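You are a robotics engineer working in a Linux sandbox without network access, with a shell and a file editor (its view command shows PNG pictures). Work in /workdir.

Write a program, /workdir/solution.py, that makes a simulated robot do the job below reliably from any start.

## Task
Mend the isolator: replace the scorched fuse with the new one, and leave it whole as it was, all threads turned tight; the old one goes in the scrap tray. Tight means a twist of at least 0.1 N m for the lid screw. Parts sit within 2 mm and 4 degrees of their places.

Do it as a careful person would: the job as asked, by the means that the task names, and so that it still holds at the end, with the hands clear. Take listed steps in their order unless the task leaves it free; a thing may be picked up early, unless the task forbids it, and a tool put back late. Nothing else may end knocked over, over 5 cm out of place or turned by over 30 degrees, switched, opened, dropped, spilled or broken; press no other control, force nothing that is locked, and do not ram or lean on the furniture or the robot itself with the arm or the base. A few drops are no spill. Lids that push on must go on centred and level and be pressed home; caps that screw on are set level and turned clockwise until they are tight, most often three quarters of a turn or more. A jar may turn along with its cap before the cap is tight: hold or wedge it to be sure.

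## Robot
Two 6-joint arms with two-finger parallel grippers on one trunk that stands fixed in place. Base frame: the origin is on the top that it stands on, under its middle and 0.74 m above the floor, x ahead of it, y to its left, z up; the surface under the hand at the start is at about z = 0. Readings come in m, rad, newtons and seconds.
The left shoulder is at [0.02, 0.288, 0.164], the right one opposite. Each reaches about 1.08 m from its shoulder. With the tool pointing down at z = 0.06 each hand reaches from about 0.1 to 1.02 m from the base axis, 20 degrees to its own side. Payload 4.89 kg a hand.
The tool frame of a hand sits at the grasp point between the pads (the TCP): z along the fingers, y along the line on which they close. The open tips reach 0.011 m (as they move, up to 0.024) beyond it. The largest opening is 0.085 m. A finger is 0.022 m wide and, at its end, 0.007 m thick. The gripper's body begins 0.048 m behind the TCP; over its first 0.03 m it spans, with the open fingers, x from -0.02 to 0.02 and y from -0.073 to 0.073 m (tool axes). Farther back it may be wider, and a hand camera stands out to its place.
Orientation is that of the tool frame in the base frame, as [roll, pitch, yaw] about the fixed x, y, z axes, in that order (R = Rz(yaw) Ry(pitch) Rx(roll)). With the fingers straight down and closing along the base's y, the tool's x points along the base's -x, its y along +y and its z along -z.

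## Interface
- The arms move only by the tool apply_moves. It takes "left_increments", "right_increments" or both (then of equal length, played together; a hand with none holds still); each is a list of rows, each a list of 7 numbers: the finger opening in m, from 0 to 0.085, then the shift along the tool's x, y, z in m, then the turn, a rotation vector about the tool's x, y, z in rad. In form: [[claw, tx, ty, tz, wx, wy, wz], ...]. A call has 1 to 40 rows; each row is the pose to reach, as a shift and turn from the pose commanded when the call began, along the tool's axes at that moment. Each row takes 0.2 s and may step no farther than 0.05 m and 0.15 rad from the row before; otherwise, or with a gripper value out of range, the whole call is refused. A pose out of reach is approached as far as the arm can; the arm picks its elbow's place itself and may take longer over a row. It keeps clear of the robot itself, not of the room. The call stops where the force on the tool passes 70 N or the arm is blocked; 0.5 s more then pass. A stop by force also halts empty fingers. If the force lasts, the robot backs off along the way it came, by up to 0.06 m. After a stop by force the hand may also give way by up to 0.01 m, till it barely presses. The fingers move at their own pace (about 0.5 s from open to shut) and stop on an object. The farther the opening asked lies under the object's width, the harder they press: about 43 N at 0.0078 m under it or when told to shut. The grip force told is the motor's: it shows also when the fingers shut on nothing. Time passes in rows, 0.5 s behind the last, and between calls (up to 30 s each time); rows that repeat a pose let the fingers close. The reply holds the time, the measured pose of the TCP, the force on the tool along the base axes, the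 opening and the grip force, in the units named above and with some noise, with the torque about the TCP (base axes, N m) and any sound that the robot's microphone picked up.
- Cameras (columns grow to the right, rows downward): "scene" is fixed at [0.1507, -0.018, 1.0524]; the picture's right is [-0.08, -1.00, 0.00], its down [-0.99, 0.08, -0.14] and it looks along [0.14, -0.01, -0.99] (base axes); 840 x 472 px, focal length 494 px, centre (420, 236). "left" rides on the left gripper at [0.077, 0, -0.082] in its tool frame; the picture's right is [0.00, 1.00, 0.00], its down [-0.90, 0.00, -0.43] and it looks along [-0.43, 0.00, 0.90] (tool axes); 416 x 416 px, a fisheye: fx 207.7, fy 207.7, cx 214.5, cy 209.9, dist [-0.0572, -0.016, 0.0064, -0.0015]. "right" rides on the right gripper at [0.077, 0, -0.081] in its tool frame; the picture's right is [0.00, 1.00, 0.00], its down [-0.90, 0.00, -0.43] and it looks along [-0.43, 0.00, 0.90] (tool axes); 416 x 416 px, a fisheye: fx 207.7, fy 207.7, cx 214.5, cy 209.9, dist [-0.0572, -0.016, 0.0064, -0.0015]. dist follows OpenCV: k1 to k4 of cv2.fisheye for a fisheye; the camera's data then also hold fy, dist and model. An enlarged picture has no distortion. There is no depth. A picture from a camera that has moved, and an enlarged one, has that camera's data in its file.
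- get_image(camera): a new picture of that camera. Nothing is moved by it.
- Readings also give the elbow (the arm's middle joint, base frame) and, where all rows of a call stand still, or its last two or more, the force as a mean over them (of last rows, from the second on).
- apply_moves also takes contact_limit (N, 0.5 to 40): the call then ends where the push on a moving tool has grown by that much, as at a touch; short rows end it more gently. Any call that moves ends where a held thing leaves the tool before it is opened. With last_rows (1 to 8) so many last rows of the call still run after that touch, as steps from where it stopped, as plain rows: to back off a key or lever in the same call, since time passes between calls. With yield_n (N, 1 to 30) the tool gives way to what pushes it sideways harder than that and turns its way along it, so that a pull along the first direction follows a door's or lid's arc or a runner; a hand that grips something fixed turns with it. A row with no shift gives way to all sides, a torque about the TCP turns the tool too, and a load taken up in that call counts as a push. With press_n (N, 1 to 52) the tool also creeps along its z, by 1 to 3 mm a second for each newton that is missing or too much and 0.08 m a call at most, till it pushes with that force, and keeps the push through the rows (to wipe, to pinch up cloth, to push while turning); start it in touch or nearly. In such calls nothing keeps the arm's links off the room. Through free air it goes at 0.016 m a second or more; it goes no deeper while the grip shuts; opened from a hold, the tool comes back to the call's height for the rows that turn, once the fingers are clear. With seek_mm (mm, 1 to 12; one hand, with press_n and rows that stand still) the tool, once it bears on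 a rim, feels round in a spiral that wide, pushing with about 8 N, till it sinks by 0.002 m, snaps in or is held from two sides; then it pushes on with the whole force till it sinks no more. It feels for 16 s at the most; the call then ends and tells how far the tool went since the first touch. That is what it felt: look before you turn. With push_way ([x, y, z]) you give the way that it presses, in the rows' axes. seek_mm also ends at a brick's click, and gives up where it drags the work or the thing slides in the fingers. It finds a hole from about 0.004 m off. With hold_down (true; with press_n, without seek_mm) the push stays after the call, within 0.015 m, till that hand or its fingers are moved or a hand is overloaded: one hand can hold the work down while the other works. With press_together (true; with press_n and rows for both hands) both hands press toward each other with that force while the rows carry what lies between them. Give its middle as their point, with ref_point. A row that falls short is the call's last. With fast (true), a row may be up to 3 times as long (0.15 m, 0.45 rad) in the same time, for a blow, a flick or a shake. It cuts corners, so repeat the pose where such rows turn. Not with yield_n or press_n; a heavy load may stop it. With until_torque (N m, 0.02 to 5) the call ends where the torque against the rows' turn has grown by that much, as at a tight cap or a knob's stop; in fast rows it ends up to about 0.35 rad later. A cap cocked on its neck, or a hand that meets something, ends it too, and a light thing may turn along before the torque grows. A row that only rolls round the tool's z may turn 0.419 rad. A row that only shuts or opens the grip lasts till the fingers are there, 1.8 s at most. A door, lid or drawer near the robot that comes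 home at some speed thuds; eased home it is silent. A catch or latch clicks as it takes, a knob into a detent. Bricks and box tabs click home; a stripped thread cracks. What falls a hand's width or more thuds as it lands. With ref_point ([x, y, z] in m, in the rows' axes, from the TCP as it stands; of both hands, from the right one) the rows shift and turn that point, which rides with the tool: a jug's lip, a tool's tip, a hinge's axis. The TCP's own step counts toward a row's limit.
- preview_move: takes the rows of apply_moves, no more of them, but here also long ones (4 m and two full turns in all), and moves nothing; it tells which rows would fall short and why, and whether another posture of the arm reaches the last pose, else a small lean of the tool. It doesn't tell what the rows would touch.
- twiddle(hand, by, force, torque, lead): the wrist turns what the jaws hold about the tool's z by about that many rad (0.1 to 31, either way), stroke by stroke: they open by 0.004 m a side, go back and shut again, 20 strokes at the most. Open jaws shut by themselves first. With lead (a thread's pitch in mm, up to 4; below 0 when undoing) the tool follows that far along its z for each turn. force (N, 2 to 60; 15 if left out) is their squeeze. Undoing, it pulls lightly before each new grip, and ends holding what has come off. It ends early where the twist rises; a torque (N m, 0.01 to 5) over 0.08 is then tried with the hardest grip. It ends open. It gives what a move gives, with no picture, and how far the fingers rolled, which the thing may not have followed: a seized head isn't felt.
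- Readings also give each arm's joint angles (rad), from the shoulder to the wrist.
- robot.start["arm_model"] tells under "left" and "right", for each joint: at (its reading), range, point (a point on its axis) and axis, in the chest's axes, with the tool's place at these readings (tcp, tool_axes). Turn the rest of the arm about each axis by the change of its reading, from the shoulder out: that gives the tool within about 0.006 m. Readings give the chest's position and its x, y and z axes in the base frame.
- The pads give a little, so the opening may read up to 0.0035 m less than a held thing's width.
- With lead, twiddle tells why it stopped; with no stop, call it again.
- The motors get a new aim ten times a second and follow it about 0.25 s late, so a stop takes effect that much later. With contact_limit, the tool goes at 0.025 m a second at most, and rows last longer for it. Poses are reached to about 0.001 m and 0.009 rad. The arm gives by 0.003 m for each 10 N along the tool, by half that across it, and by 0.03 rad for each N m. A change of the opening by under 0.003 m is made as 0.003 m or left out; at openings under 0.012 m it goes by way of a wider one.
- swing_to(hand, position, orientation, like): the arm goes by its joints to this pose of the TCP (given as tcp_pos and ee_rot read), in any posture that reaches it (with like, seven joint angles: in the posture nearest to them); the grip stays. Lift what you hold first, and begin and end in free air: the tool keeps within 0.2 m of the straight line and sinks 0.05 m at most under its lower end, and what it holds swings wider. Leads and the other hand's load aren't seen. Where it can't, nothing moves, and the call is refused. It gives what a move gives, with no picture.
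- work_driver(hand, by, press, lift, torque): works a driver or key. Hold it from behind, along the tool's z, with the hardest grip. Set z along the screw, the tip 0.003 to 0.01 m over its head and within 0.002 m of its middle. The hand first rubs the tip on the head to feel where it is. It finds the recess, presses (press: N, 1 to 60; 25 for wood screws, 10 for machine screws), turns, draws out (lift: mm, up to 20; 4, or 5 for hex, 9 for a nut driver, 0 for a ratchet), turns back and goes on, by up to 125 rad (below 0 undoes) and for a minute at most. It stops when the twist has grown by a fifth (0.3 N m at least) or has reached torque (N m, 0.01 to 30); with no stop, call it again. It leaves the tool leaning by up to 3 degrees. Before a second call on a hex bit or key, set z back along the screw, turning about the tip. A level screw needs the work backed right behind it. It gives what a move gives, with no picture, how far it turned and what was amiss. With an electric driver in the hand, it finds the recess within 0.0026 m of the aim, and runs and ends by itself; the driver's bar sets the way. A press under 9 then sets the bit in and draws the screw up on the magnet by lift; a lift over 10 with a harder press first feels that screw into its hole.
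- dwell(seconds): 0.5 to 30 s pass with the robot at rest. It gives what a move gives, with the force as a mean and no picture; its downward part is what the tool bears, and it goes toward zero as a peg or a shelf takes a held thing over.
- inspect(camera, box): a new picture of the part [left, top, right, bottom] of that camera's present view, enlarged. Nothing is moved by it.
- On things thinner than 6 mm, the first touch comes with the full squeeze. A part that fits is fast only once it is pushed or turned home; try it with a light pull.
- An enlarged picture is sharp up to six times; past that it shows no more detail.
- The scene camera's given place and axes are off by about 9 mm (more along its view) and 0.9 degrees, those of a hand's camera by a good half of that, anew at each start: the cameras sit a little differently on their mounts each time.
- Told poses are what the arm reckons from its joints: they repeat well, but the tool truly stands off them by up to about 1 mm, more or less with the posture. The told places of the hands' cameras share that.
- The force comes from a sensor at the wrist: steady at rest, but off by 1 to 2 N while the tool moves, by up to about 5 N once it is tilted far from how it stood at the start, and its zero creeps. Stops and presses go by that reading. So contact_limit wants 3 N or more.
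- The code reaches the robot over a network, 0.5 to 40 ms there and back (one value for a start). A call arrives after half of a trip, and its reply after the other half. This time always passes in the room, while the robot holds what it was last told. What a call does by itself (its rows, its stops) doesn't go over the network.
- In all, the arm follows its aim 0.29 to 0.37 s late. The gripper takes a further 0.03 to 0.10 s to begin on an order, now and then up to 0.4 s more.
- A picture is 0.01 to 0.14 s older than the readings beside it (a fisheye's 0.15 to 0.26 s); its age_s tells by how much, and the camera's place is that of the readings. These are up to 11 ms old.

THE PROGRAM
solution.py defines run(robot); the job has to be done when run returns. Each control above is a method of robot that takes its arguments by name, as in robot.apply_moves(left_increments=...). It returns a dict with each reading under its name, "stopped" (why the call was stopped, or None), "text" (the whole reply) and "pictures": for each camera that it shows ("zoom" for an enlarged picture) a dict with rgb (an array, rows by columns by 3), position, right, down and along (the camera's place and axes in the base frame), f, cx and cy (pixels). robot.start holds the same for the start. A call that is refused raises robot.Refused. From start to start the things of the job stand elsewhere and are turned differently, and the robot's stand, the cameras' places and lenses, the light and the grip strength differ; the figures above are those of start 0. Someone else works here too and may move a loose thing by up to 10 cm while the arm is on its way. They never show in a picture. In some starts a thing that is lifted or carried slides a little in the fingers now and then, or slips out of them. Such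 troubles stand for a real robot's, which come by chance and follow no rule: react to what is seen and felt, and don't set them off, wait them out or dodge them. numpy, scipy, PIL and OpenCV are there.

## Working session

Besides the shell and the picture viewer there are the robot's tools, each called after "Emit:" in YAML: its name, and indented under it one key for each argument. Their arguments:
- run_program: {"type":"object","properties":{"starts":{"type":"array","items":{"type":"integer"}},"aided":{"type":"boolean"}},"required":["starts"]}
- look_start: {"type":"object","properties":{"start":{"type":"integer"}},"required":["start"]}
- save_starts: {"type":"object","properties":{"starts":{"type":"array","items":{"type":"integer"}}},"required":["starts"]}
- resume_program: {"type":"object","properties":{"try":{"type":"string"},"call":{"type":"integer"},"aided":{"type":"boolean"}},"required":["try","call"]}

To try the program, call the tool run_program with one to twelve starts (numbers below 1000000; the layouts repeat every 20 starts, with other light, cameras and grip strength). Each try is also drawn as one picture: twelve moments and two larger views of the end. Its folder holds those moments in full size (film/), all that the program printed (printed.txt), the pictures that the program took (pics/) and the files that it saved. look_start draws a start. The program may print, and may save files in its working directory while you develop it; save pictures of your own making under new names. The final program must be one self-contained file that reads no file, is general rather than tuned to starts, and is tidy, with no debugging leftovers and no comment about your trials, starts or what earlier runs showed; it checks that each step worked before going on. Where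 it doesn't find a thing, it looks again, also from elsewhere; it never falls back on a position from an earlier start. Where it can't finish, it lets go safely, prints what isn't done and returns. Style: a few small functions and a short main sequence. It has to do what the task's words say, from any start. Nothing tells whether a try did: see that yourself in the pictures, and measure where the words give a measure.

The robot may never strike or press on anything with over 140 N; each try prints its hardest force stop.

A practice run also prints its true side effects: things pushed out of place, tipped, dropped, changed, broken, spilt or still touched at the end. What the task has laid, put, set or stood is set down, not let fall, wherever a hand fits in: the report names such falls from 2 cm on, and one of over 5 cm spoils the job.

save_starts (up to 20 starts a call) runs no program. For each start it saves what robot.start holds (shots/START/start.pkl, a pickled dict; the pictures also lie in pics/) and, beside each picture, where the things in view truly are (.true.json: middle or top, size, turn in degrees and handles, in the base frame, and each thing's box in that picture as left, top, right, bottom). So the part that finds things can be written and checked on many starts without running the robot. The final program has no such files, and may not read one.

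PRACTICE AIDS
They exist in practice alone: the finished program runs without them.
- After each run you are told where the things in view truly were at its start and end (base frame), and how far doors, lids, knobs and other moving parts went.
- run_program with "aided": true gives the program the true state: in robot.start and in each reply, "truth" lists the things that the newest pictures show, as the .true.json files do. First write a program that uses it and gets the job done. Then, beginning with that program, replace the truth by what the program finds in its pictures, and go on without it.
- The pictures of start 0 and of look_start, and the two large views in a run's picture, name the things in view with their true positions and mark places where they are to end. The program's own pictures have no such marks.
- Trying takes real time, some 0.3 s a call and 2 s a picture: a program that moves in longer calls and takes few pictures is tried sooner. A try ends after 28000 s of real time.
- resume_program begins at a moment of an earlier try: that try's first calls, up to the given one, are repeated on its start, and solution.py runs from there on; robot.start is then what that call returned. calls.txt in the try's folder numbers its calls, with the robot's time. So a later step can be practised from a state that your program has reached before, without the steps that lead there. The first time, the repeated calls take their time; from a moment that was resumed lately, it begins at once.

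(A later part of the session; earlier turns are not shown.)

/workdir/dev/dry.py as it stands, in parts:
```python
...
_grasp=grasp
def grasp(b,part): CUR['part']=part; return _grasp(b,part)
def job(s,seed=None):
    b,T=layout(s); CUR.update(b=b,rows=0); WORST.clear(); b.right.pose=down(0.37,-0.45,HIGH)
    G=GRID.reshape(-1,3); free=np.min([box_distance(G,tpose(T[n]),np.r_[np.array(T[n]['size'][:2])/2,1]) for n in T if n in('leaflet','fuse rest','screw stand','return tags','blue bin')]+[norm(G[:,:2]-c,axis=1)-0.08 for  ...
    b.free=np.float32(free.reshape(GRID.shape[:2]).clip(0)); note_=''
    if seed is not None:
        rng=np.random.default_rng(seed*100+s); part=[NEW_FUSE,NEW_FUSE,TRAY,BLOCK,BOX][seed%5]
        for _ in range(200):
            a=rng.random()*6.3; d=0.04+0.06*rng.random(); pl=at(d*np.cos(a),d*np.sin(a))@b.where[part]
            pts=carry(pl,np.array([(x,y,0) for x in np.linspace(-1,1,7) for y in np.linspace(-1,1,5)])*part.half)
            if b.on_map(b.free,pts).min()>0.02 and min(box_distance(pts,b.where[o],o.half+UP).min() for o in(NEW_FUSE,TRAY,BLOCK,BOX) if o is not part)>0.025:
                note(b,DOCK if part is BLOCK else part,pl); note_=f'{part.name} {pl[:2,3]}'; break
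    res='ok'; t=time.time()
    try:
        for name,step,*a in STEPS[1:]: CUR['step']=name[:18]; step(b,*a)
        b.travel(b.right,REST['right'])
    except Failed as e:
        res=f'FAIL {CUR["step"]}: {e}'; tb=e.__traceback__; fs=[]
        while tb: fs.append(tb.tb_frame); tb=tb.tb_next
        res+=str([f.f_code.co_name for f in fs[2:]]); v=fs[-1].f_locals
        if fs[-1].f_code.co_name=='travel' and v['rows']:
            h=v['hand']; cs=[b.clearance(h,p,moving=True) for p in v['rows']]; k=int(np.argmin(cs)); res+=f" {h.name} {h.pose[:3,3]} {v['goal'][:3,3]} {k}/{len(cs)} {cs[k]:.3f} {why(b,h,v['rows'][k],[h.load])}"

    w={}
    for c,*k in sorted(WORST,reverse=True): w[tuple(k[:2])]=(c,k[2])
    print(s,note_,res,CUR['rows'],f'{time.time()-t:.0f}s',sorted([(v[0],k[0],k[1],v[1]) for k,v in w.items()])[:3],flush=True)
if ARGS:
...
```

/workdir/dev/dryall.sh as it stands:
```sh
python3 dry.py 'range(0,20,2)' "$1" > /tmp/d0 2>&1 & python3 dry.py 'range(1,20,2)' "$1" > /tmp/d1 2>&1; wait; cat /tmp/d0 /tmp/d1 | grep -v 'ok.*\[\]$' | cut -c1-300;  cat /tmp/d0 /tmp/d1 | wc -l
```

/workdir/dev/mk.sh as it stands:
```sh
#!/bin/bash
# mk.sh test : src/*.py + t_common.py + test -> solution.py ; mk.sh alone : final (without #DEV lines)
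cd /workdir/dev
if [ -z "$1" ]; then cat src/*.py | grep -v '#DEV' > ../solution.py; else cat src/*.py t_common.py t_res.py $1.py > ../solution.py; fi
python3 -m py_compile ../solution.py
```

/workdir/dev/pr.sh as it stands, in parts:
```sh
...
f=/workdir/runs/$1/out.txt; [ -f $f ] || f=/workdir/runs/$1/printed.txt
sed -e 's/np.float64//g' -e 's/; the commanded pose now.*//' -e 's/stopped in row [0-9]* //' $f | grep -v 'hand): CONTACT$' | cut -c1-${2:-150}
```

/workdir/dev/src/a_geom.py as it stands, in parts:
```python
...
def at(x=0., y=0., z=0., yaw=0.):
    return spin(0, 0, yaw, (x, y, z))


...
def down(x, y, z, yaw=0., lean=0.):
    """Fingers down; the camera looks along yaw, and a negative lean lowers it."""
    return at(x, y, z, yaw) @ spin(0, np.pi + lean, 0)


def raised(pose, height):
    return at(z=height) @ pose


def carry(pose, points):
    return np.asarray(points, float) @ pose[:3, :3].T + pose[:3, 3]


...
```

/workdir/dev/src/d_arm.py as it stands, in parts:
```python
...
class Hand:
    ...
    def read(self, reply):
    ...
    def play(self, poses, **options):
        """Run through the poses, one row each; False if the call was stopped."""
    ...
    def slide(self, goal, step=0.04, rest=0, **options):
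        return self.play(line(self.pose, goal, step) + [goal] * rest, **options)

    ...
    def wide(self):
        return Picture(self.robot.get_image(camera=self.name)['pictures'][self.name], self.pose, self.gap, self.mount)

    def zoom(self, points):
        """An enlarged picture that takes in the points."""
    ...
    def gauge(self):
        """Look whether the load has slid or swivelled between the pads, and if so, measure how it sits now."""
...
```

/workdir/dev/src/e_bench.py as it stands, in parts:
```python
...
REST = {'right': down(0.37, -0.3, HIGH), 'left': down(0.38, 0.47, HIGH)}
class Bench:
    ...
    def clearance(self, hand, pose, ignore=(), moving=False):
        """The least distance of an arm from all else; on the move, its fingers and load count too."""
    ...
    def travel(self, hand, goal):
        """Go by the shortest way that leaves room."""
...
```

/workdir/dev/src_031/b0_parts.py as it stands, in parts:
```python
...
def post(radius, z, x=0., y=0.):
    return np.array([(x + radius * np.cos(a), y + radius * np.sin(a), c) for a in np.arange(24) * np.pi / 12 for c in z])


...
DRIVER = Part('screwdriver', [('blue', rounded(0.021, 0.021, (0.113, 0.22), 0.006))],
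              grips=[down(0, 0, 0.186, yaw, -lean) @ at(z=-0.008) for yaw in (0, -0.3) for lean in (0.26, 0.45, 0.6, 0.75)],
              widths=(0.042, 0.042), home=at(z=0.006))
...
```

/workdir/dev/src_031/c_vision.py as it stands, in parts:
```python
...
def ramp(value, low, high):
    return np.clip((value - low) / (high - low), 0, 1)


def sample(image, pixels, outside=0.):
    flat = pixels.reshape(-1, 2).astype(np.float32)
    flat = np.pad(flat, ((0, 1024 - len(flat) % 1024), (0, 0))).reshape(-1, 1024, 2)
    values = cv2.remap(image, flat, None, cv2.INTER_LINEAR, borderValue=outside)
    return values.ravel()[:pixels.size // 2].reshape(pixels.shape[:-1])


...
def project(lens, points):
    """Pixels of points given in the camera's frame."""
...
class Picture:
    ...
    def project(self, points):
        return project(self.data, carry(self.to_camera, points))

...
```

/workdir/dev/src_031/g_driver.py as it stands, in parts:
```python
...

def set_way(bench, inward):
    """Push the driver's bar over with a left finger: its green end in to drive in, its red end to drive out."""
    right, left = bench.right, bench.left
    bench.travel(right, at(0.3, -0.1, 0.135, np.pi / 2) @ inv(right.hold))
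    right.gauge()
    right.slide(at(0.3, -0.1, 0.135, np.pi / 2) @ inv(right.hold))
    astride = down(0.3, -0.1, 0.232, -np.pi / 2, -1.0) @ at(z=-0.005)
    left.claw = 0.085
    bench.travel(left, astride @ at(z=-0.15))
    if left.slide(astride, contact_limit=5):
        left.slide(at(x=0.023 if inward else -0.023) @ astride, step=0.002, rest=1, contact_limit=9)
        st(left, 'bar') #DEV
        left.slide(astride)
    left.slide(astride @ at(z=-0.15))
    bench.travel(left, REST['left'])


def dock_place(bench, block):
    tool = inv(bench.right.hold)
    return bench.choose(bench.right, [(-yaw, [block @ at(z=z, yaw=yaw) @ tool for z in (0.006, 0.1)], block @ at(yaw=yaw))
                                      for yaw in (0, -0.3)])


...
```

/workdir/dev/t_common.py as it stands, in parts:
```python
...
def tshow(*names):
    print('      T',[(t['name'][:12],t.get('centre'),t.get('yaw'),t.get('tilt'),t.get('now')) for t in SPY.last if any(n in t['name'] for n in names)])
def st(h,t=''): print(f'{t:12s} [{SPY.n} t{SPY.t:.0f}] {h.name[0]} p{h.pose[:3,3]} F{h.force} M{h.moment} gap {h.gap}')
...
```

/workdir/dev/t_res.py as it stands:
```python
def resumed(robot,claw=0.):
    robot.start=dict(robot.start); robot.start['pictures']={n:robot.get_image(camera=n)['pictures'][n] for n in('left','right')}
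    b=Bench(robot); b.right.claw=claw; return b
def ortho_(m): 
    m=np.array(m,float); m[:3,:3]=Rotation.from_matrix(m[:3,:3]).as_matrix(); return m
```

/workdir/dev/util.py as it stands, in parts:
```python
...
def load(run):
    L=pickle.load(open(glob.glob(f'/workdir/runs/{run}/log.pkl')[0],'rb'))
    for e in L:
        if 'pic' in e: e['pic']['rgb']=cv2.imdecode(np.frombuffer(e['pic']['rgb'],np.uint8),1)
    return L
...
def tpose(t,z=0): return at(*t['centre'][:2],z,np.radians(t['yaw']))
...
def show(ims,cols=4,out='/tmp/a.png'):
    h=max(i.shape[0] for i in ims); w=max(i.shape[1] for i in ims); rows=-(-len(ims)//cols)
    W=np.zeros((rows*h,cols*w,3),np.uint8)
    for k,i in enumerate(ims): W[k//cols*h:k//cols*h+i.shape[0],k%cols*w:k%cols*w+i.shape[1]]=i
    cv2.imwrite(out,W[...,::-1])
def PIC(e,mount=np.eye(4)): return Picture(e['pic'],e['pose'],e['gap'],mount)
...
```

View /tmp/a.png

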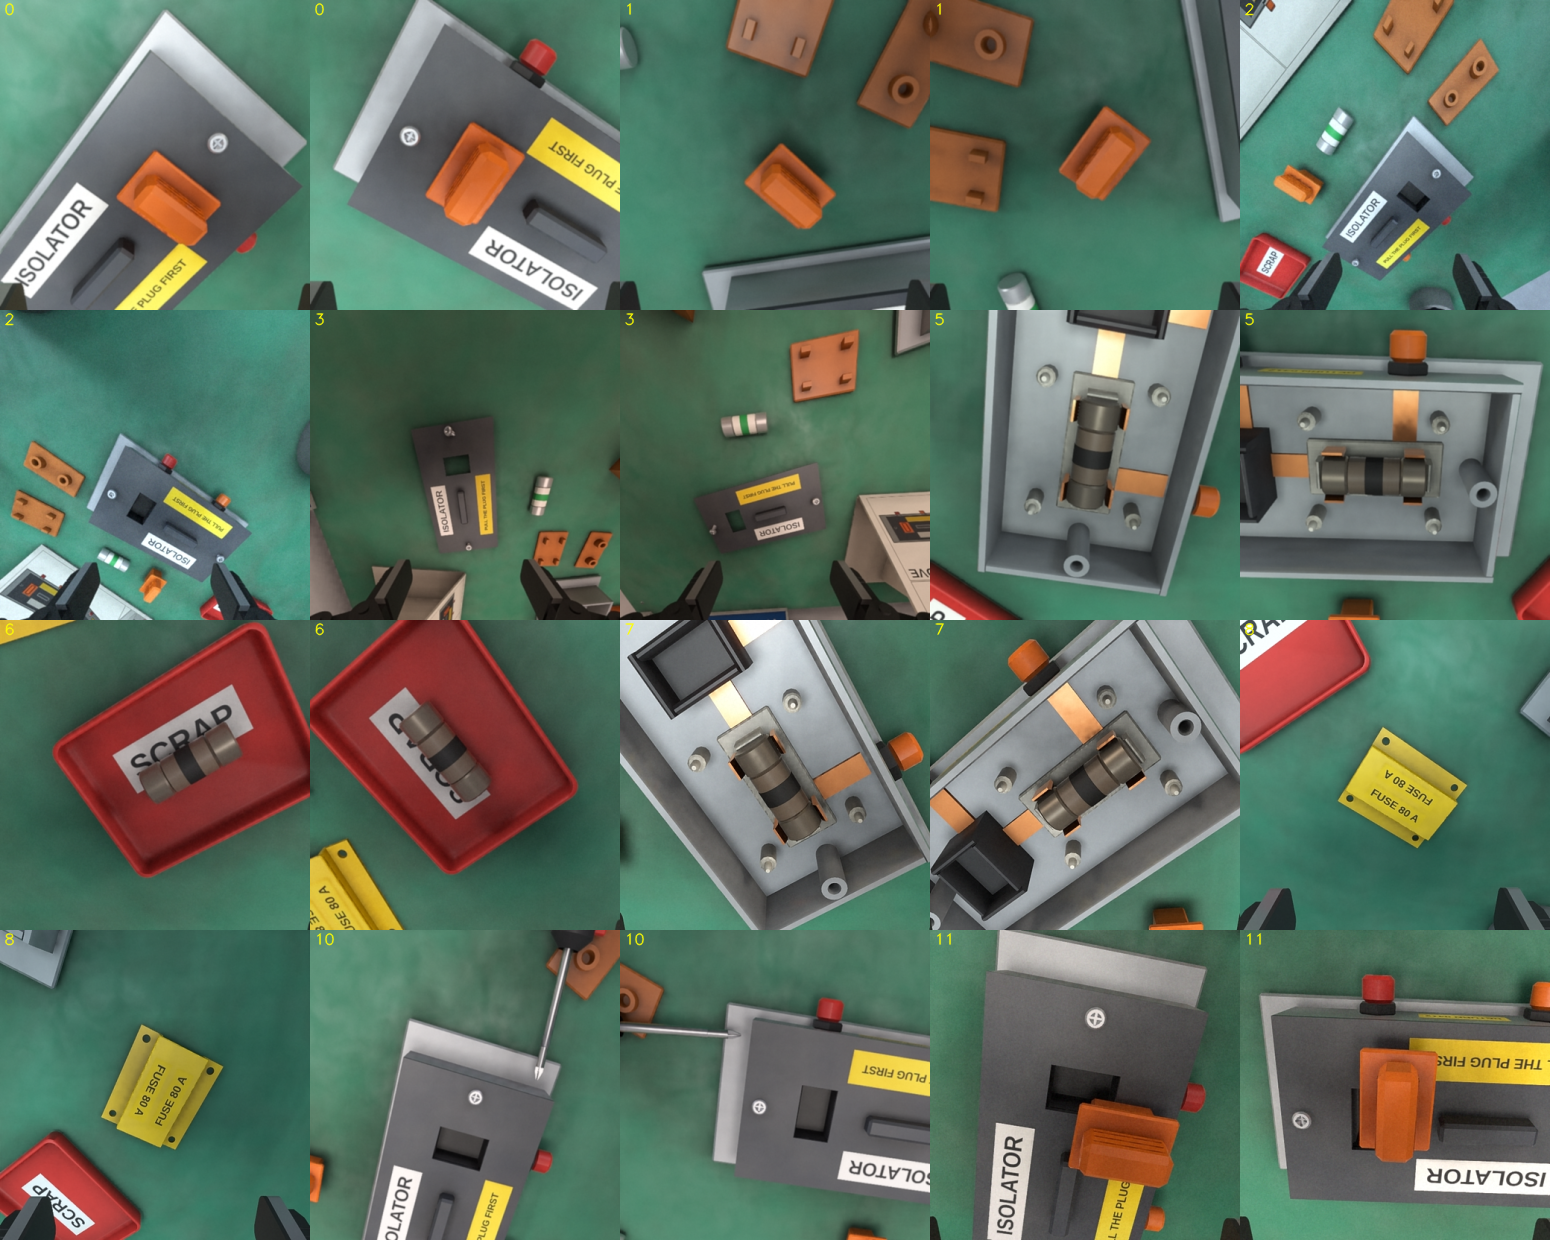

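```bash
cd /workdir/dev && sed -n '/== put the scorched/,$p' ../runs/032_start7/out.txt | cut -c1-200 | head -20; sed -n '178,184p' ../runs/032_start7/calls.txt; ./pr.sh 030_start7 | sed -n '/== put the scorched/,/== press/p'; grep -h -A1 'sight isolator' ../runs/03[012]_*/out.txt | grep 'grasp.*gap 0.02[012]' | cut -c1-120; ls ../runs/032_start7/pics | tail -12
sed -i 's/for yaw in (0, -0.3) for lean in (0.26/for yaw in (0, np.pi) for lean in (0.26/' src/b0_parts.py
python3 - <<'EOF'
p='/workdir/dev/src/g_driver.py'; s=open(p).read()
i=s.index('def set_way'); j=s.index('def dock_place')
s=s[:i]+'''def set_way(bench, inward):
    """Push the driver's bar over with a left finger: its green end in to drive in, its red end to drive out."""
    right, left = bench.right, bench.left
    facing = np.sign(right.hold[1, 1])
    shown = at(0.3, -0.1, 0.135, facing * np.pi / 2)
    bench.travel(right, shown @ inv(right.hold))
    right.gauge()
    right.slide(shown @ inv(right.hold))
    astride = down(0.3, -0.1, 0.232, -np.pi / 2, -1.0) @ at(z=-0.005)
    left.claw, left.heard = 0.085, ''
    bench.travel(left, astride @ at(z=-0.15))
    if left.slide(astride, contact_limit=5):
        left.slide(at(x=facing * (0.023 if inward else -0.023)) @ astride, step=0.002, rest=1, contact_limit=9)
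        st(left, 'bar') #DEV
        left.slide(astride)
    left.slide(astride @ at(z=-0.15))
    bench.travel(left, REST['left'])


'''+s[j:]
open(p,'w').write(s)
s=open('/workdir/dev/dry.py').read()
s=s.replace("def grasp(b,part): CUR['part']=part; return _grasp(b,part)","def grasp(b,part):\n    CUR['part']=part; r=_grasp(b,part)\n    if part is DRIVER: CUR['dg']=(np.sign(b.right.hold[1,1]),round(np.arccos(-b.right.hold[2,2]),2),round(b.clearance(b.right,b.right.pose,[DRIVER]),3))\n    return r").replace("print(s,note_,res,","print(s,note_,res,CUR.get('dg'),")
open('/workdir/dev/dry.py','w').write(s)
EOF
bash dryall.sh '[None]'; cat /tmp/d0 /tmp/d1 | sed 's/np.float64//g'
```

```text
== put the scorched fuse in the scrap tray 164 260
   sight isolator [1.0448 0.0129] [0.01 0.9  0.88]
grasp        [173 t276] r p[ 0.2823 -0.1213  0.0435] F[-1.  -1.5  0.2] M[-0.18  0.04  0.06] gap 0.0213
   bias scorched fuse [ 10.0518   0.2989 -20.1768] 0.15
   [175 t277] stopped in row 4 (right hand): CONTACT
   [180 t290] stopped in row 8 (left hand): CONTACT
hold touch   [180 t290] l p[ 0.4147 -0.1609  0.0746] F[1.7 0.2 1.3] M[ 0.   -0.08  0.04] gap 0.0
    [ 1.3885 -0.0242 -0.2081]
   [182 t295] stopped in row 10 (right hand): the held thing left the tool
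   [183 t295] stopped in row 2 (right hand): the held thing left the tool
      T [('yellow fuse ', [0.471, -0.01, 0.007], -19.0, 0, None), ('new fuse', [0.411, -0.443, 0.011], -136.0, 0, None), ('lid screw', [0.477, 0.3, 0.011], 24.0, 0, None), ('lid screw', [0.582, 0.16, 
178 286.6 s apply_moves
179 287.9 s apply_moves
180 290.1 s apply_moves
181 291.9 s apply_moves
182 294.6 s apply_moves
183 295.4 s apply_moves
184 297.1 s apply_moves
== put the scorched fuse in the scrap tray 168 273
   sight isolator [ 1.1095 -0.3266] [-0.06  0.88  0.88]
   [177 t287] heard: pop
grasp        [177 t287] r p[ 0.2832 -0.121   0.0435] F[ 0.2 -0.2 -0.5] M[0.02 0.04 0.03] gap 0.0216
   bias scorched fuse [ 11.2942   0.5594 -23.9303] 0.17
   sight scrap tray [4.5762 2.9207] [0.01 0.78 0.47]
   gauge scorched fuse [0.49 0.54 0.54] [-0.7  2.4 -0.4] [-0.8  2.5 -0.5]
   settled [ 0.9482  0.5846 14.3958]
   touched [-0.1518  0.2846  2.0958] [ 0.5 -0.5  0. ]
== press the new fuse in 192 307
grasp        [192 t312] r p[ 0.2295 -0.1051  0.0434] F[-1.6  1.5  0.5] M[ 0.07  0.06 -0.02] gap 0.0216
grasp        [173 t288] r p[ 0.3088 -0.0373  0.0439] F[2.8 0.4 1.9] M[-0.02 -0.01 -0.01] gap 0.0211
grasp        [178 t306] r p[ 0.1915 -0.1635  0.0427] F[-2.5  1.6  1.2] M[ 0.03 -0.08  0.02] gap 0.0216
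grasp        [176 t287] r p[ 0.2299 -0.0762  0.0433] F[1.2 0.2 1. ] M[0.05 0.03 0.02] gap 0.0218
grasp        [207 t326] r p[ 0.442  -0.0144  0.0435] F[-2.4  1.1  0.7] M[-0.04  0.09  0.04] gap 0.0216
grasp        [178 t278] r p[ 0.369  -0.07    0.0424] F[ 0.3 -1.2  0.2] M[0.11 0.15 0.02] gap 0.0212
grasp        [182 t305] r p[ 0.3089 -0.0366  0.0427] F[ 0.2 -0.1  1.3] M[-0.03  0.06  0.04] gap 0.0217
grasp        [173 t276] r p[ 0.2823 -0.1213  0.0435] F[-1.  -1.5  0.2] M[-0.18  0.04  0.06] gap 0.0213
220_zoom.json
220_zoom.png
221_right.json
221_right.png
223_zoom.json
223_zoom.png
224_right.json
224_right.png
226_zoom.json
226_zoom.png
227_right.json
227_right.png
20
0  ok ((1.0), (0.26), (0.099)) 1329 4s []
2  ok ((1.0), (0.26), (0.065)) 1396 4s []
4  ok ((1.0), (0.6), (0.036)) 1459 4s []
6  ok ((1.0), (0.26), (0.049)) 1367 4s []
8  ok ((1.0), (0.26), (0.05)) 1402 4s []
10  ok ((1.0), (0.26), (0.037)) 1369 4s []
12  ok ((1.0), (0.26), (0.053)) 1352 4s []
14  ok ((1.0), (0.45), (0.031)) 1376 4s []
16  ok ((1.0), (0.45), (0.049)) 1476 4s []
18  ok ((1.0), (0.26), (0.099)) 1362 3s []
1  ok ((1.0), (0.45), (0.045)) 1397 4s []
3  ok ((1.0), (0.26), (0.094)) 1452 5s []
5  ok ((1.0), (0.26), (0.081)) 1372 4s []
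7  ok ((1.0), (0.26), (0.073)) 1453 5s []
9  ok ((1.0), (0.45), (0.048)) 1422 4s []
11  ok ((1.0), (0.26), (0.028)) 1471 5s []
13  ok ((1.0), (0.26), (0.08)) 1331 3s []
15  ok ((1.0), (0.26), (0.099)) 1430 4s []
17  ok ((1.0), (0.26), (0.079)) 1462 4s []
19  ok ((1.0), (0.26), (0.063)) 1457 3s []
```

```bash
cd /workdir/dev && cat > t7.py <<'EOF'
def main(robot):
    b=resumed(robot); h=b.right; st(h,'start'); st(b.left,'left'); p=h.pose.copy()
    for k in range(1,14):
        h.play([raised(p,0.0015*k)]*2); st(h,f'{k}'); print(h.heard, h.robot.r.dwell(seconds=0.5)['right_grasp_force'] if k==1 else '')
    h.zoom(carry(h.pose,post(0.04,(0,0.03))))
EOF
./mk.sh t7; sed -i 's/CUR\[.dg.\]=(/CUR["dg"]=CUR.get("dg",())[-3:]+(/' dry.py; python3 dry.py '[4,1,9,14,16,11]' | sed 's/np.float64//g'
```

```text
4  ok ((1.0), (0.75), (0.011), (1.0), (0.6), (0.036)) 1459 4s []
1  ok ((1.0), (0.45), (0.045), (1.0), (0.45), (0.045)) 1397 3s []
9  ok ((1.0), (0.45), (0.048), (1.0), (0.45), (0.048)) 1422 3s []
14  ok ((1.0), (0.45), (0.031), (1.0), (0.45), (0.031)) 1376 4s []
16  ok ((1.0), (0.45), (0.049), (1.0), (0.45), (0.049)) 1476 4s []
11  ok ((1.0), (0.26), (0.028), (1.0), (0.26), (0.028)) 1471 4s []
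```

Emit:
resume_program:
  try: "032_start7"
  call: 181
  aided: true

```text
start 7: the program ran to its end; ended at 306 s after 17 calls; force stops 0; side effects: wj dbox is still touched; wj fuse blown is still touched; picture: runs/033_start7/film.png
truly, at the start (base frame, m): isolator middle [0.308, -0.137, 0.026], turned -19.0 degrees; isolator lid middle [0.31, -0.131, 0.059], turned -19.0 degrees; new fuse middle [0.411, -0.443, 0.011], turned -136.0 degrees; lid screw middle [0.227, -0.102, 0.049], turned -19.0 degrees; lid screw middle [0.393, -0.16, 0.049], turned -19.0 degrees; orange service plug middle [0.355, -0.146, 0.057], turned -19.0 degrees; scrap top [0.37, 0.135, 0.004], turned -88.0 degrees; electric cross screwdriver middle [0.306, -0.442, 0.159], turned -73.0 degrees; leaflet middle [0.655, -0.124, 0.133], turned -91.0 degrees; scrap tray middle [0.37, 0.135, 0.011], turned -88.0 degrees; electric cross screwdriver shaft middle [0.307, -0.442, 0.055], turned to -0.0 degrees (shut 0.0, open 360.0); fuse rest middle [0.4, -0.305, 0.009], turned -87.0 degrees; tool block middle [0.307, -0.442, 0.035], turned -73.0 degrees
truly, at the end (base frame, m): isolator middle [0.308, -0.137, 0.026], turned -19.0 degrees; yellow fuse guard middle [0.471, -0.01, 0.007], turned -19.0 degrees; isolator lid middle [0.53, 0.231, 0.013], turned -54.0 degrees; new fuse middle [0.411, -0.443, 0.011], turned -136.0 degrees; orange service plug middle [0.349, -0.011, 0.027], turned -53.0 degrees; scorched fuse middle [0.281, -0.121, 0.039], turned -19.0 degrees; scrap top [0.37, 0.135, 0.004], turned -88.0 degrees; fuse rest middle [0.4, -0.305, 0.009], turned -87.0 degrees; screw stand middle [0.315, -0.305, 0.009], turned -92.0 degrees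; leaflet middle [0.655, -0.124, 0.133], turned -91.0 degrees; scrap tray middle [0.37, 0.135, 0.011], turned -88.0 degrees; way bar (green end pushed in: it drives in; red: o middle [0.312, -0.439, 0.108], slid to -0.005 (shut -0.005, open 0.005); electric cross screwdriver shaft middle [0.307, -0.441, 0.055], turned to 6162.1 degrees (shut 0.0, open 360.0); tool block middle [0.307, -0.442, 0.035], turned -73.0 degrees; electric cross screwdriver middle [0.307, -0.439, 0.159], turned -73.0 degrees
truly, parts that move: electric cross screwdriver shaft turns from 0 (shut) to 360 (open) degrees: -0 at the start, -0 to 6162.1 on the way, 6162.1 at the end; way bar (green end pushed in: it drives in; red: o slides from -5 (shut) to 5 (open) mm: -5 at the start, -5 to -5 on the way, -5 at the end
[] [] heard: pop
```

```bash
cd /workdir/dev && cut -c1-150 ../runs/033_start7/out.txt
```

```text
start        [2 t0] r p[ 0.2823 -0.1215  0.0435] F[ 0.   0.8 -0.6] M[-0.15  0.03  0.05] gap 0.0216
left         [2 t0] l p[ 0.4193 -0.1623  0.0709] F[ 7.2  3.6 42.2] M[ 0.23  0.49 -0.08] gap 0.0
1            [3 t293] r p[ 0.2823 -0.1215  0.0435] F[ 0.3  1.1 -3.4] M[-0.14  0.02  0.06] gap 0.0216
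 36.5
2            [4 t295] r p[ 0.2823 -0.1215  0.0435] F[  1.7   1.9 -13.2] M[-0.13  0.04  0.04] gap 0.0213
 
   [5 t296] heard: pop
3            [5 t296] r p[ 0.2829 -0.1209  0.053 ] F[-0.6 -0.1 -0.8] M[ 0.01 -0.06  0.01] gap 0.0216
heard: pop 
4            [6 t297] r p[ 0.2815 -0.1218  0.0492] F[ 0.5  0.3 -0.7] M[-0.05  0.09  0.03] gap 0.0213
heard: pop 
5            [7 t298] r p[ 0.2825 -0.1217  0.0514] F[-0.5  0.3 -1.1] M[-0.05 -0.07  0.01] gap 0.0213
heard: pop 
6            [8 t299] r p[ 0.2828 -0.1219  0.0522] F[-0.1  0.1 -0.8] M[-0.03  0.    0.02] gap 0.0213
heard: pop 
7            [9 t300] r p[ 0.2818 -0.1209  0.0542] F[-0.4 -0.1 -1.2] M[ 0.   -0.04  0.01] gap 0.0213
heard: pop 
8            [10 t301] r p[ 0.2827 -0.1212  0.0552] F[-0.3 -0.3 -1.5] M[ 0.02 -0.04  0.01] gap 0.0213
heard: pop 
9            [11 t302] r p[ 0.2814 -0.1217  0.0565] F[-0.5 -0.2 -1.5] M[ 0.02 -0.05  0.02] gap 0.0216
heard: pop 
10           [12 t303] r p[ 0.2825 -0.1222  0.0584] F[ 0.1 -0.1 -1.6] M[0.   0.03 0.03] gap 0.0216
heard: pop 
11           [13 t304] r p[ 0.2826 -0.1207  0.0606] F[ 0.1 -0.2 -1.4] M[0.01 0.02 0.02] gap 0.0216
heard: pop 
12           [14 t305] r p[ 0.2821 -0.1216  0.0618] F[ 0.2  0.3 -1.3] M[-0.05  0.05  0.02] gap 0.0216
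heard: pop 
13           [15 t306] r p[ 0.2826 -0.1219  0.0628] F[ 0.  -0.5 -1.4] M[0.05 0.02 0.01] gap 0.0216
heard: pop 
```

```bash
cd /workdir/dev && cat > t7.py <<'EOF'
def main(robot):
    b=resumed(robot); h=b.right; p=h.pose.copy()
    h.slide(raised(p,0.018),step=0.002); st(h,'fast'); print(h.heard,h.stopped)
EOF
./mk.sh t7
```

```text
(no output)
```

Emit:
resume_program:
  try: "032_start7"
  call: 181

```text
start 7: the program ran to its end; ended at 295 s after 3 calls; force stops 0; side effects: wj dbox is still touched; wj fuse blown is still touched; picture: runs/034_start7/film.png
truly, at the start (base frame, m): isolator middle [0.308, -0.137, 0.026], turned -19.0 degrees; isolator lid middle [0.31, -0.131, 0.059], turned -19.0 degrees; new fuse middle [0.411, -0.443, 0.011], turned -136.0 degrees; lid screw middle [0.227, -0.102, 0.049], turned -19.0 degrees; lid screw middle [0.393, -0.16, 0.049], turned -19.0 degrees; orange service plug middle [0.355, -0.146, 0.057], turned -19.0 degrees; scrap top [0.37, 0.135, 0.004], turned -88.0 degrees; electric cross screwdriver middle [0.306, -0.442, 0.159], turned -73.0 degrees; leaflet middle [0.655, -0.124, 0.133], turned -91.0 degrees; scrap tray middle [0.37, 0.135, 0.011], turned -88.0 degrees; electric cross screwdriver shaft middle [0.307, -0.442, 0.055], turned to -0.0 degrees (shut 0.0, open 360.0); fuse rest middle [0.4, -0.305, 0.009], turned -87.0 degrees; tool block middle [0.307, -0.442, 0.035], turned -73.0 degrees
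truly, at the end (base frame, m): isolator middle [0.308, -0.137, 0.026], turned -19.0 degrees; yellow fuse guard middle [0.471, -0.01, 0.007], turned -19.0 degrees; isolator lid middle [0.53, 0.231, 0.013], turned -54.0 degrees; new fuse middle [0.411, -0.443, 0.011], turned -136.0 degrees; orange service plug middle [0.349, -0.011, 0.027], turned -53.0 degrees; scorched fuse middle [0.281, -0.121, 0.038], turned -19.0 degrees; scrap top [0.37, 0.135, 0.004], turned -88.0 degrees; fuse rest middle [0.4, -0.305, 0.009], turned -87.0 degrees; screw stand middle [0.315, -0.305, 0.009], turned -92.0 degrees; leaflet middle [0.655, -0.124, 0.133], turned -91.0 degrees; scrap tray middle [0.37, 0.135, 0.011], turned -88.0 degrees; way bar (green end pushed in: it drives in; red: o middle [0.312, -0.439, 0.108], slid to -0.005 (shut -0.005, open 0.005); electric cross screwdriver shaft middle [0.307, -0.441, 0.055], turned to 6162.1 degrees (shut 0.0, open 360.0); tool block middle [0.307, -0.442, 0.035], turned -73.0 degrees; electric cross screwdriver middle [0.307, -0.439, 0.159], turned -73.0 degrees
truly, parts that move: electric cross screwdriver shaft turns from 0 (shut) to 360 (open) degrees: -0 at the start, -0 to 6162.1 on the way, 6162.1 at the end; way bar (green end pushed in: it drives in; red: o slides from -5 (shut) to 5 (open) mm: -5 at the start, -5 to -5 on the way, -5 at the end
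[] [] heard: pop None
```

```bash
cd /workdir/dev && cut -c1-150 ../runs/034_start7/out.txt; sed -i 's/raised(p,0.018),step=0.002/raised(p,0.0158),step=0.0008/' t7.py; ./mk.sh t7
```

```text
   [3 t295] heard: pop
fast         [3 t295] r p[ 0.2824 -0.1213  0.0615] F[-0.2 -0.4 -1.8] M[ 0.06 -0.01  0.02] gap 0.0216
heard: pop None
```

Emit:
resume_program:
  try: "032_start7"
  call: 181

```text
start 7: the program ran to its end; ended at 297 s after 3 calls; force stops 0; side effects: wj dbox is still touched; wj fuse blown is still touched; picture: runs/035_start7/film.png
truly, at the start (base frame, m): isolator middle [0.308, -0.137, 0.026], turned -19.0 degrees; isolator lid middle [0.31, -0.131, 0.059], turned -19.0 degrees; new fuse middle [0.411, -0.443, 0.011], turned -136.0 degrees; lid screw middle [0.227, -0.102, 0.049], turned -19.0 degrees; lid screw middle [0.393, -0.16, 0.049], turned -19.0 degrees; orange service plug middle [0.355, -0.146, 0.057], turned -19.0 degrees; scrap top [0.37, 0.135, 0.004], turned -88.0 degrees; electric cross screwdriver middle [0.306, -0.442, 0.159], turned -73.0 degrees; leaflet middle [0.655, -0.124, 0.133], turned -91.0 degrees; scrap tray middle [0.37, 0.135, 0.011], turned -88.0 degrees; electric cross screwdriver shaft middle [0.307, -0.442, 0.055], turned to -0.0 degrees (shut 0.0, open 360.0); fuse rest middle [0.4, -0.305, 0.009], turned -87.0 degrees; tool block middle [0.307, -0.442, 0.035], turned -73.0 degrees
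truly, at the end (base frame, m): isolator middle [0.308, -0.137, 0.026], turned -19.0 degrees; yellow fuse guard middle [0.471, -0.01, 0.007], turned -19.0 degrees; isolator lid middle [0.53, 0.231, 0.013], turned -54.0 degrees; new fuse middle [0.411, -0.443, 0.011], turned -136.0 degrees; orange service plug middle [0.349, -0.011, 0.027], turned -53.0 degrees; scorched fuse middle [0.282, -0.121, 0.037], turned -19.0 degrees; scrap top [0.37, 0.135, 0.004], turned -88.0 degrees; fuse rest middle [0.4, -0.305, 0.009], turned -87.0 degrees; screw stand middle [0.315, -0.305, 0.009], turned -92.0 degrees; leaflet middle [0.655, -0.124, 0.133], turned -91.0 degrees; scrap tray middle [0.37, 0.135, 0.011], turned -88.0 degrees; way bar (green end pushed in: it drives in; red: o middle [0.312, -0.439, 0.108], slid to -0.005 (shut -0.005, open 0.005); electric cross screwdriver shaft middle [0.307, -0.441, 0.055], turned to 6162.1 degrees (shut 0.0, open 360.0); tool block middle [0.307, -0.442, 0.035], turned -73.0 degrees; electric cross screwdriver middle [0.307, -0.439, 0.159], turned -73.0 degrees
truly, parts that move: electric cross screwdriver shaft turns from 0 (shut) to 360 (open) degrees: -0 at the start, -0 to 6162.1 on the way, 6162.1 at the end; way bar (green end pushed in: it drives in; red: o slides from -5 (shut) to 5 (open) mm: -5 at the start, -5 to -5 on the way, -5 at the end
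[] [] heard: pop None
```

```bash
cd /workdir/dev && cut -c1-150 ../runs/035_start7/out.txt
```

```text
   [3 t297] heard: pop
fast         [3 t297] r p[ 0.2825 -0.1212  0.0591] F[-0.4  0.1 -0.9] M[-0.02 -0.04  0.01] gap 0.0216
heard: pop None
```

```bash
cd /workdir/dev && cat > t7.py <<'EOF'
def main(robot):
    b=resumed(robot); h=b.right
    for k in range(22):
        h.read(robot.apply_moves(right_increments=[[0,0,0,-0.0008,0,0,0]]*3)); st(h,f'{k}')
        if k%4==3: h.wide(); tshow('scorched')
EOF
./mk.sh t7
```

```text
(no output)
```

Emit:
resume_program:
  try: "032_start7"
  call: 181
  aided: true

```text
start 7: the program ran to its end; ended at 319 s after 29 calls; force stops 0; side effects: wj dbox is still touched; wj fuse blown is still touched; picture: runs/036_start7/film.png
truly, at the start (base frame, m): isolator middle [0.308, -0.137, 0.026], turned -19.0 degrees; isolator lid middle [0.31, -0.131, 0.059], turned -19.0 degrees; new fuse middle [0.411, -0.443, 0.011], turned -136.0 degrees; lid screw middle [0.227, -0.102, 0.049], turned -19.0 degrees; lid screw middle [0.393, -0.16, 0.049], turned -19.0 degrees; orange service plug middle [0.355, -0.146, 0.057], turned -19.0 degrees; scrap top [0.37, 0.135, 0.004], turned -88.0 degrees; electric cross screwdriver middle [0.306, -0.442, 0.159], turned -73.0 degrees; leaflet middle [0.655, -0.124, 0.133], turned -91.0 degrees; scrap tray middle [0.37, 0.135, 0.011], turned -88.0 degrees; electric cross screwdriver shaft middle [0.307, -0.442, 0.055], turned to -0.0 degrees (shut 0.0, open 360.0); fuse rest middle [0.4, -0.305, 0.009], turned -87.0 degrees; tool block middle [0.307, -0.442, 0.035], turned -73.0 degrees
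truly, at the end (base frame, m): isolator middle [0.308, -0.137, 0.026], turned -19.0 degrees; yellow fuse guard middle [0.471, -0.01, 0.007], turned -19.0 degrees; isolator lid middle [0.53, 0.231, 0.013], turned -54.0 degrees; new fuse middle [0.411, -0.443, 0.011], turned -136.0 degrees; orange service plug middle [0.349, -0.011, 0.027], turned -53.0 degrees; scorched fuse middle [0.282, -0.121, 0.028], turned -19.0 degrees; scrap top [0.37, 0.135, 0.004], turned -88.0 degrees; fuse rest middle [0.4, -0.305, 0.009], turned -87.0 degrees; screw stand middle [0.315, -0.305, 0.009], turned -92.0 degrees; leaflet middle [0.655, -0.124, 0.133], turned -91.0 degrees; scrap tray middle [0.37, 0.135, 0.011], turned -88.0 degrees; way bar (green end pushed in: it drives in; red: o middle [0.312, -0.439, 0.108], slid to -0.005 (shut -0.005, open 0.005); electric cross screwdriver shaft middle [0.307, -0.441, 0.055], turned to 6162.1 degrees (shut 0.0, open 360.0); tool block middle [0.307, -0.442, 0.035], turned -73.0 degrees; electric cross screwdriver middle [0.307, -0.439, 0.159], turned -73.0 degrees
truly, parts that move: electric cross screwdriver shaft turns from 0 (shut) to 360 (open) degrees: -0 at the start, -0 to 6162.1 on the way, 6162.1 at the end; way bar (green end pushed in: it drives in; red: o slides from -5 (shut) to 5 (open) mm: -5 at the start, -5 to -5 on the way, -5 at the end
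[] [] 21           [29 t319] r p[ 0.2823 -0.1219  0.062 ] F[-0.6 -0.7  1.3] M[0.05 0.03 0.03] gap 0.0
```

```bash
cd /workdir/dev && cut -c1-130 ../runs/036_start7/out.txt
```

```text
0            [3 t293] r p[ 0.2823 -0.1215  0.0435] F[ 0.3  1.  -4. ] M[-0.12  0.03  0.06] gap 0.0216
1            [4 t294] r p[ 0.2823 -0.1215  0.0435] F[ 0.4  1.  -3.9] M[-0.15  0.06  0.05] gap 0.0216
2            [5 t296] r p[ 0.2823 -0.1215  0.0435] F[ 0.1  1.1 -7.5] M[-0.14 -0.01  0.05] gap 0.0216
3            [6 t297] r p[ 0.2823 -0.1215  0.0435] F[  0.6   1.3 -10.6] M[-0.14  0.02  0.05] gap 0.0216
      T [('scorched fus', [0.282, -0.121, 0.028], -19.0, 0, None)]
4            [8 t298] r p[ 0.2823 -0.1215  0.0435] F[  0.9   1.7 -14.1] M[-0.17  0.02  0.05] gap 0.0213
   [9 t299] heard: pop
5            [9 t299] r p[ 0.2825 -0.1215  0.0488] F[ 0.4 -0.1 -1.8] M[0.   0.07 0.01] gap 0.0216
6            [10 t301] r p[ 0.2822 -0.1212  0.0498] F[-0.3  0.1 -1.4] M[-0.04 -0.02  0.01] gap 0.0213
7            [11 t302] r p[ 0.2822 -0.1212  0.0497] F[-0.2 -0.3 -1.1] M[ 0.03 -0.01  0.01] gap 0.0213
      T [('scorched fus', [0.282, -0.121, 0.034], -19.0, 0, None)]
8            [13 t303] r p[ 0.2824 -0.1213  0.0507] F[-0.4 -0.1 -1. ] M[-0.01 -0.04  0.01] gap 0.0213
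9            [14 t304] r p[ 0.2822 -0.1215  0.0518] F[ 0.2 -0.2 -1.5] M[0.03 0.04 0.02] gap 0.0213
10           [15 t306] r p[ 0.2825 -0.1212  0.053 ] F[-0.1  0.1 -1.6] M[-0.03  0.    0.01] gap 0.0213
11           [16 t307] r p[ 0.2825 -0.1212  0.0529] F[-0.4  0.  -1.5] M[-0.01 -0.05  0.01] gap 0.0213
      T [('scorched fus', [0.282, -0.121, 0.037], -19.0, 0, None)]
12           [18 t308] r p[ 0.2823 -0.1213  0.0537] F[ 0.   0.6 -1.3] M[-0.1   0.01  0.01] gap 0.0213
13           [19 t309] r p[ 0.2823 -0.1213  0.0548] F[ 0.2 -0.1 -1.7] M[0.01 0.05 0.01] gap 0.0213
   [20 t311] heard: snap
14           [20 t311] r p[ 0.2823 -0.122   0.062 ] F[-4.6 -6.  18.2] M[0.01 0.29 0.11] gap 0.0
15           [21 t312] r p[ 0.2823 -0.1219  0.0618] F[-4.2 -4.8 16. ] M[-0.03  0.17  0.08] gap 0.0
      T [('scorched fus', [0.282, -0.121, 0.028], -19.0, 2, None)]
16           [23 t313] r p[ 0.2823 -0.122   0.0618] F[-3.2 -2.8 12.8] M[0.03 0.13 0.07] gap 0.0
17           [24 t314] r p[ 0.2823 -0.1219  0.0618] F[-2.7 -1.9 10.1] M[-0.02  0.1   0.05] gap 0.0
18           [25 t316] r p[ 0.2823 -0.1219  0.0619] F[-1.7 -1.4  7.1] M[0.   0.1  0.05] gap 0.0
19           [26 t317] r p[ 0.2823 -0.1219  0.0619] F[-1.2 -1.2  4.2] M[0.04 0.05 0.05] gap 0.0
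      T [('scorched fus', [0.282, -0.121, 0.028], -19.0, 2, None)]
20           [28 t318] r p[ 0.2823 -0.1219  0.0619] F[-1.1 -1.3  4. ] M[0.08 0.1  0.03] gap 0.0
21           [29 t319] r p[ 0.2823 -0.1219  0.062 ] F[-0.6 -0.7  1.3] M[0.05 0.03 0.03] gap 0.0
```

```bash
cd /workdir/dev && cat > c1.py <<'EOF'
exec(open('util.py').read())
def vals(p,pts):
    r,g,b=np.moveaxis(np.log(p.rgb+8),-1,0); warm,cool,light=r-g,b-g,np.log(p.rgb.max(axis=2)+8)
    mat=ramp(-warm,0.17,0.3)*ramp(-cool,-0.1,0.03); light=light-(np.median(light[mat>0.5]) if (mat>0.5).mean()>0.05 else np.log(135))
    u=p.project(pts); return '('+' '.join(f'{np.median(sample(x.astype(np.float32),u)):5.2f}' for x in(warm,cool,light))+')'
def top(xs): return [(x,y,0.011+np.sqrt(0.0106**2-y*y)) for x in xs for y in(-0.006,0,0.006)]
ims=[]
for r in sorted(glob.glob('/workdir/runs/03[01]_start*')):
    L=load(r.split('/')[-1])
    for e in L:
        if e.get('kind')=='sight' and e['part']=='isolator' and ('scorched' in e['tag'] or 'guard back' in e['tag']):
            T={t['name']:t for t in e['truth']}; n='scorched fuse' if 'scorched' in e['tag'] else 'new fuse'
            if n not in T: continue
            p=PIC(e,e['mount']); f=tpose(T[n],0.0165)
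            print(r[-7:],n[:3],'cap',vals(p,carry(f,top([-0.022,0.022]))),'body',vals(p,carry(f,top([-0.01,0.01]))),'band',vals(p,carry(f,top([-0.002,0.002]))),'floor',vals(p,carry(f,[(x,y,-0.008) for x in(-0.015,0.015) for y in(-0.028,0.028)])))
            if n=='new fuse': ims.append(cv2.resize(p.data['rgb'],(300,300)))
show(ims[:10],5); print(p.rgb.shape)
EOF
python3 c1.py | sort -k2,2
```

```text
(416, 416, 3)
_start2 new cap (-0.11  0.07  0.26) body (-0.09  0.04  0.61) band (-0.98 -0.47  0.22) floor (-0.11  0.07  0.34)
_start3 new cap ( 0.11 -0.07  0.19) body ( 0.13 -0.10  0.54) band (-0.73 -0.61 -0.03) floor ( 0.09 -0.04  0.30)
_start7 new cap ( 0.00 -0.01  0.49) body ( 0.02 -0.05  0.46) band (-0.83 -0.56  0.01) floor (-0.03  0.01  0.28)
_start8 new cap (-0.09  0.03  0.28) body (-0.04  0.00  0.62) band (-0.97 -0.51  0.28) floor (-0.10  0.03  0.48)
_start9 new cap ( 0.00 -0.03  0.21) body ( 0.01 -0.05  0.53) band (-0.84 -0.56  0.17) floor (-0.01 -0.02  0.19)
start10 new cap ( 0.03  0.01  0.17) body ( 0.04 -0.02  0.55) band (-0.78 -0.51  0.12) floor ( 0.02  0.01  0.35)
start11 new cap ( 0.03 -0.03  0.10) body ( 0.04 -0.07  0.51) band (-0.74 -0.55  0.07) floor ( 0.01 -0.02  0.30)
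start12 new cap ( 0.02 -0.03  0.19) body ( 0.03 -0.06  0.50) band (-0.85 -0.58  0.01) floor ( 0.00 -0.01  0.16)
start13 new cap ( 0.01 -0.03  0.21) body ( 0.02 -0.06  0.51) band (-0.86 -0.58  0.08) floor (-0.01 -0.03  0.37)
start15 new cap (-0.02  0.02  0.19) body (-0.00 -0.01  0.48) band (-0.89 -0.53  0.04) floor (-0.03  0.03  0.20)
start16 new cap (-0.01 -0.00  0.14) body ( 0.00 -0.03  0.43) band (-0.92 -0.56  0.02) floor (-0.03  0.02  0.19)
_start1 sco cap ( 0.04 -0.07 -0.26) body ( 0.08 -0.08 -0.28) band (-0.00  0.00 -1.10) floor (-0.06  0.03  0.25)
_start2 sco cap (-0.03 -0.03 -0.28) body ( 0.02 -0.05 -0.28) band (-0.09  0.05 -0.92) floor (-0.12  0.07  0.27)
_start3 sco cap ( 0.20 -0.17 -0.34) body ( 0.24 -0.20 -0.29) band ( 0.18 -0.11 -1.08) floor ( 0.09 -0.04  0.24)
_start3 sco cap ( 0.20 -0.18 -0.29) body ( 0.25 -0.20 -0.27) band ( 0.18 -0.11 -1.03) floor ( 0.09 -0.04  0.29)
_start7 sco cap ( 0.08 -0.12 -0.42) body ( 0.14 -0.16 -0.32) band ( 0.04 -0.04 -1.04) floor (-0.03  0.02  0.09)
_start8 sco cap (-0.02 -0.07 -0.28) body ( 0.03 -0.08 -0.26) band (-0.07  0.01 -1.01) floor (-0.10  0.03  0.38)
_start9 sco cap ( 0.09 -0.14 -0.28) body ( 0.13 -0.15 -0.25) band ( 0.05 -0.07 -1.04) floor (-0.01 -0.02  0.12)
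start10 sco cap ( 0.11 -0.10 -0.23) body ( 0.16 -0.11 -0.21) band ( 0.07 -0.02 -1.04) floor ( 0.02  0.01  0.33)
start11 sco cap ( 0.10 -0.14 -0.26) body ( 0.16 -0.15 -0.23) band ( 0.07 -0.07 -1.08) floor ( 0.02 -0.02  0.21)
start12 sco cap ( 0.11 -0.14 -0.28) body ( 0.14 -0.15 -0.31) band ( 0.06 -0.08 -1.12) floor ( 0.00 -0.01  0.04)
start13 sco cap ( 0.09 -0.12 -0.21) body ( 0.13 -0.16 -0.19) band ( 0.04 -0.07 -0.98) floor (-0.01 -0.03  0.40)
start15 sco cap ( 0.08 -0.09 -0.27) body ( 0.11 -0.10 -0.26) band ( 0.03  0.00 -1.08) floor (-0.03  0.04  0.11)
start16 sco cap ( 0.07 -0.11 -0.36) body ( 0.11 -0.11 -0.39) band ( 0.02 -0.03 -1.23) floor (-0.03  0.01  0.05)
```

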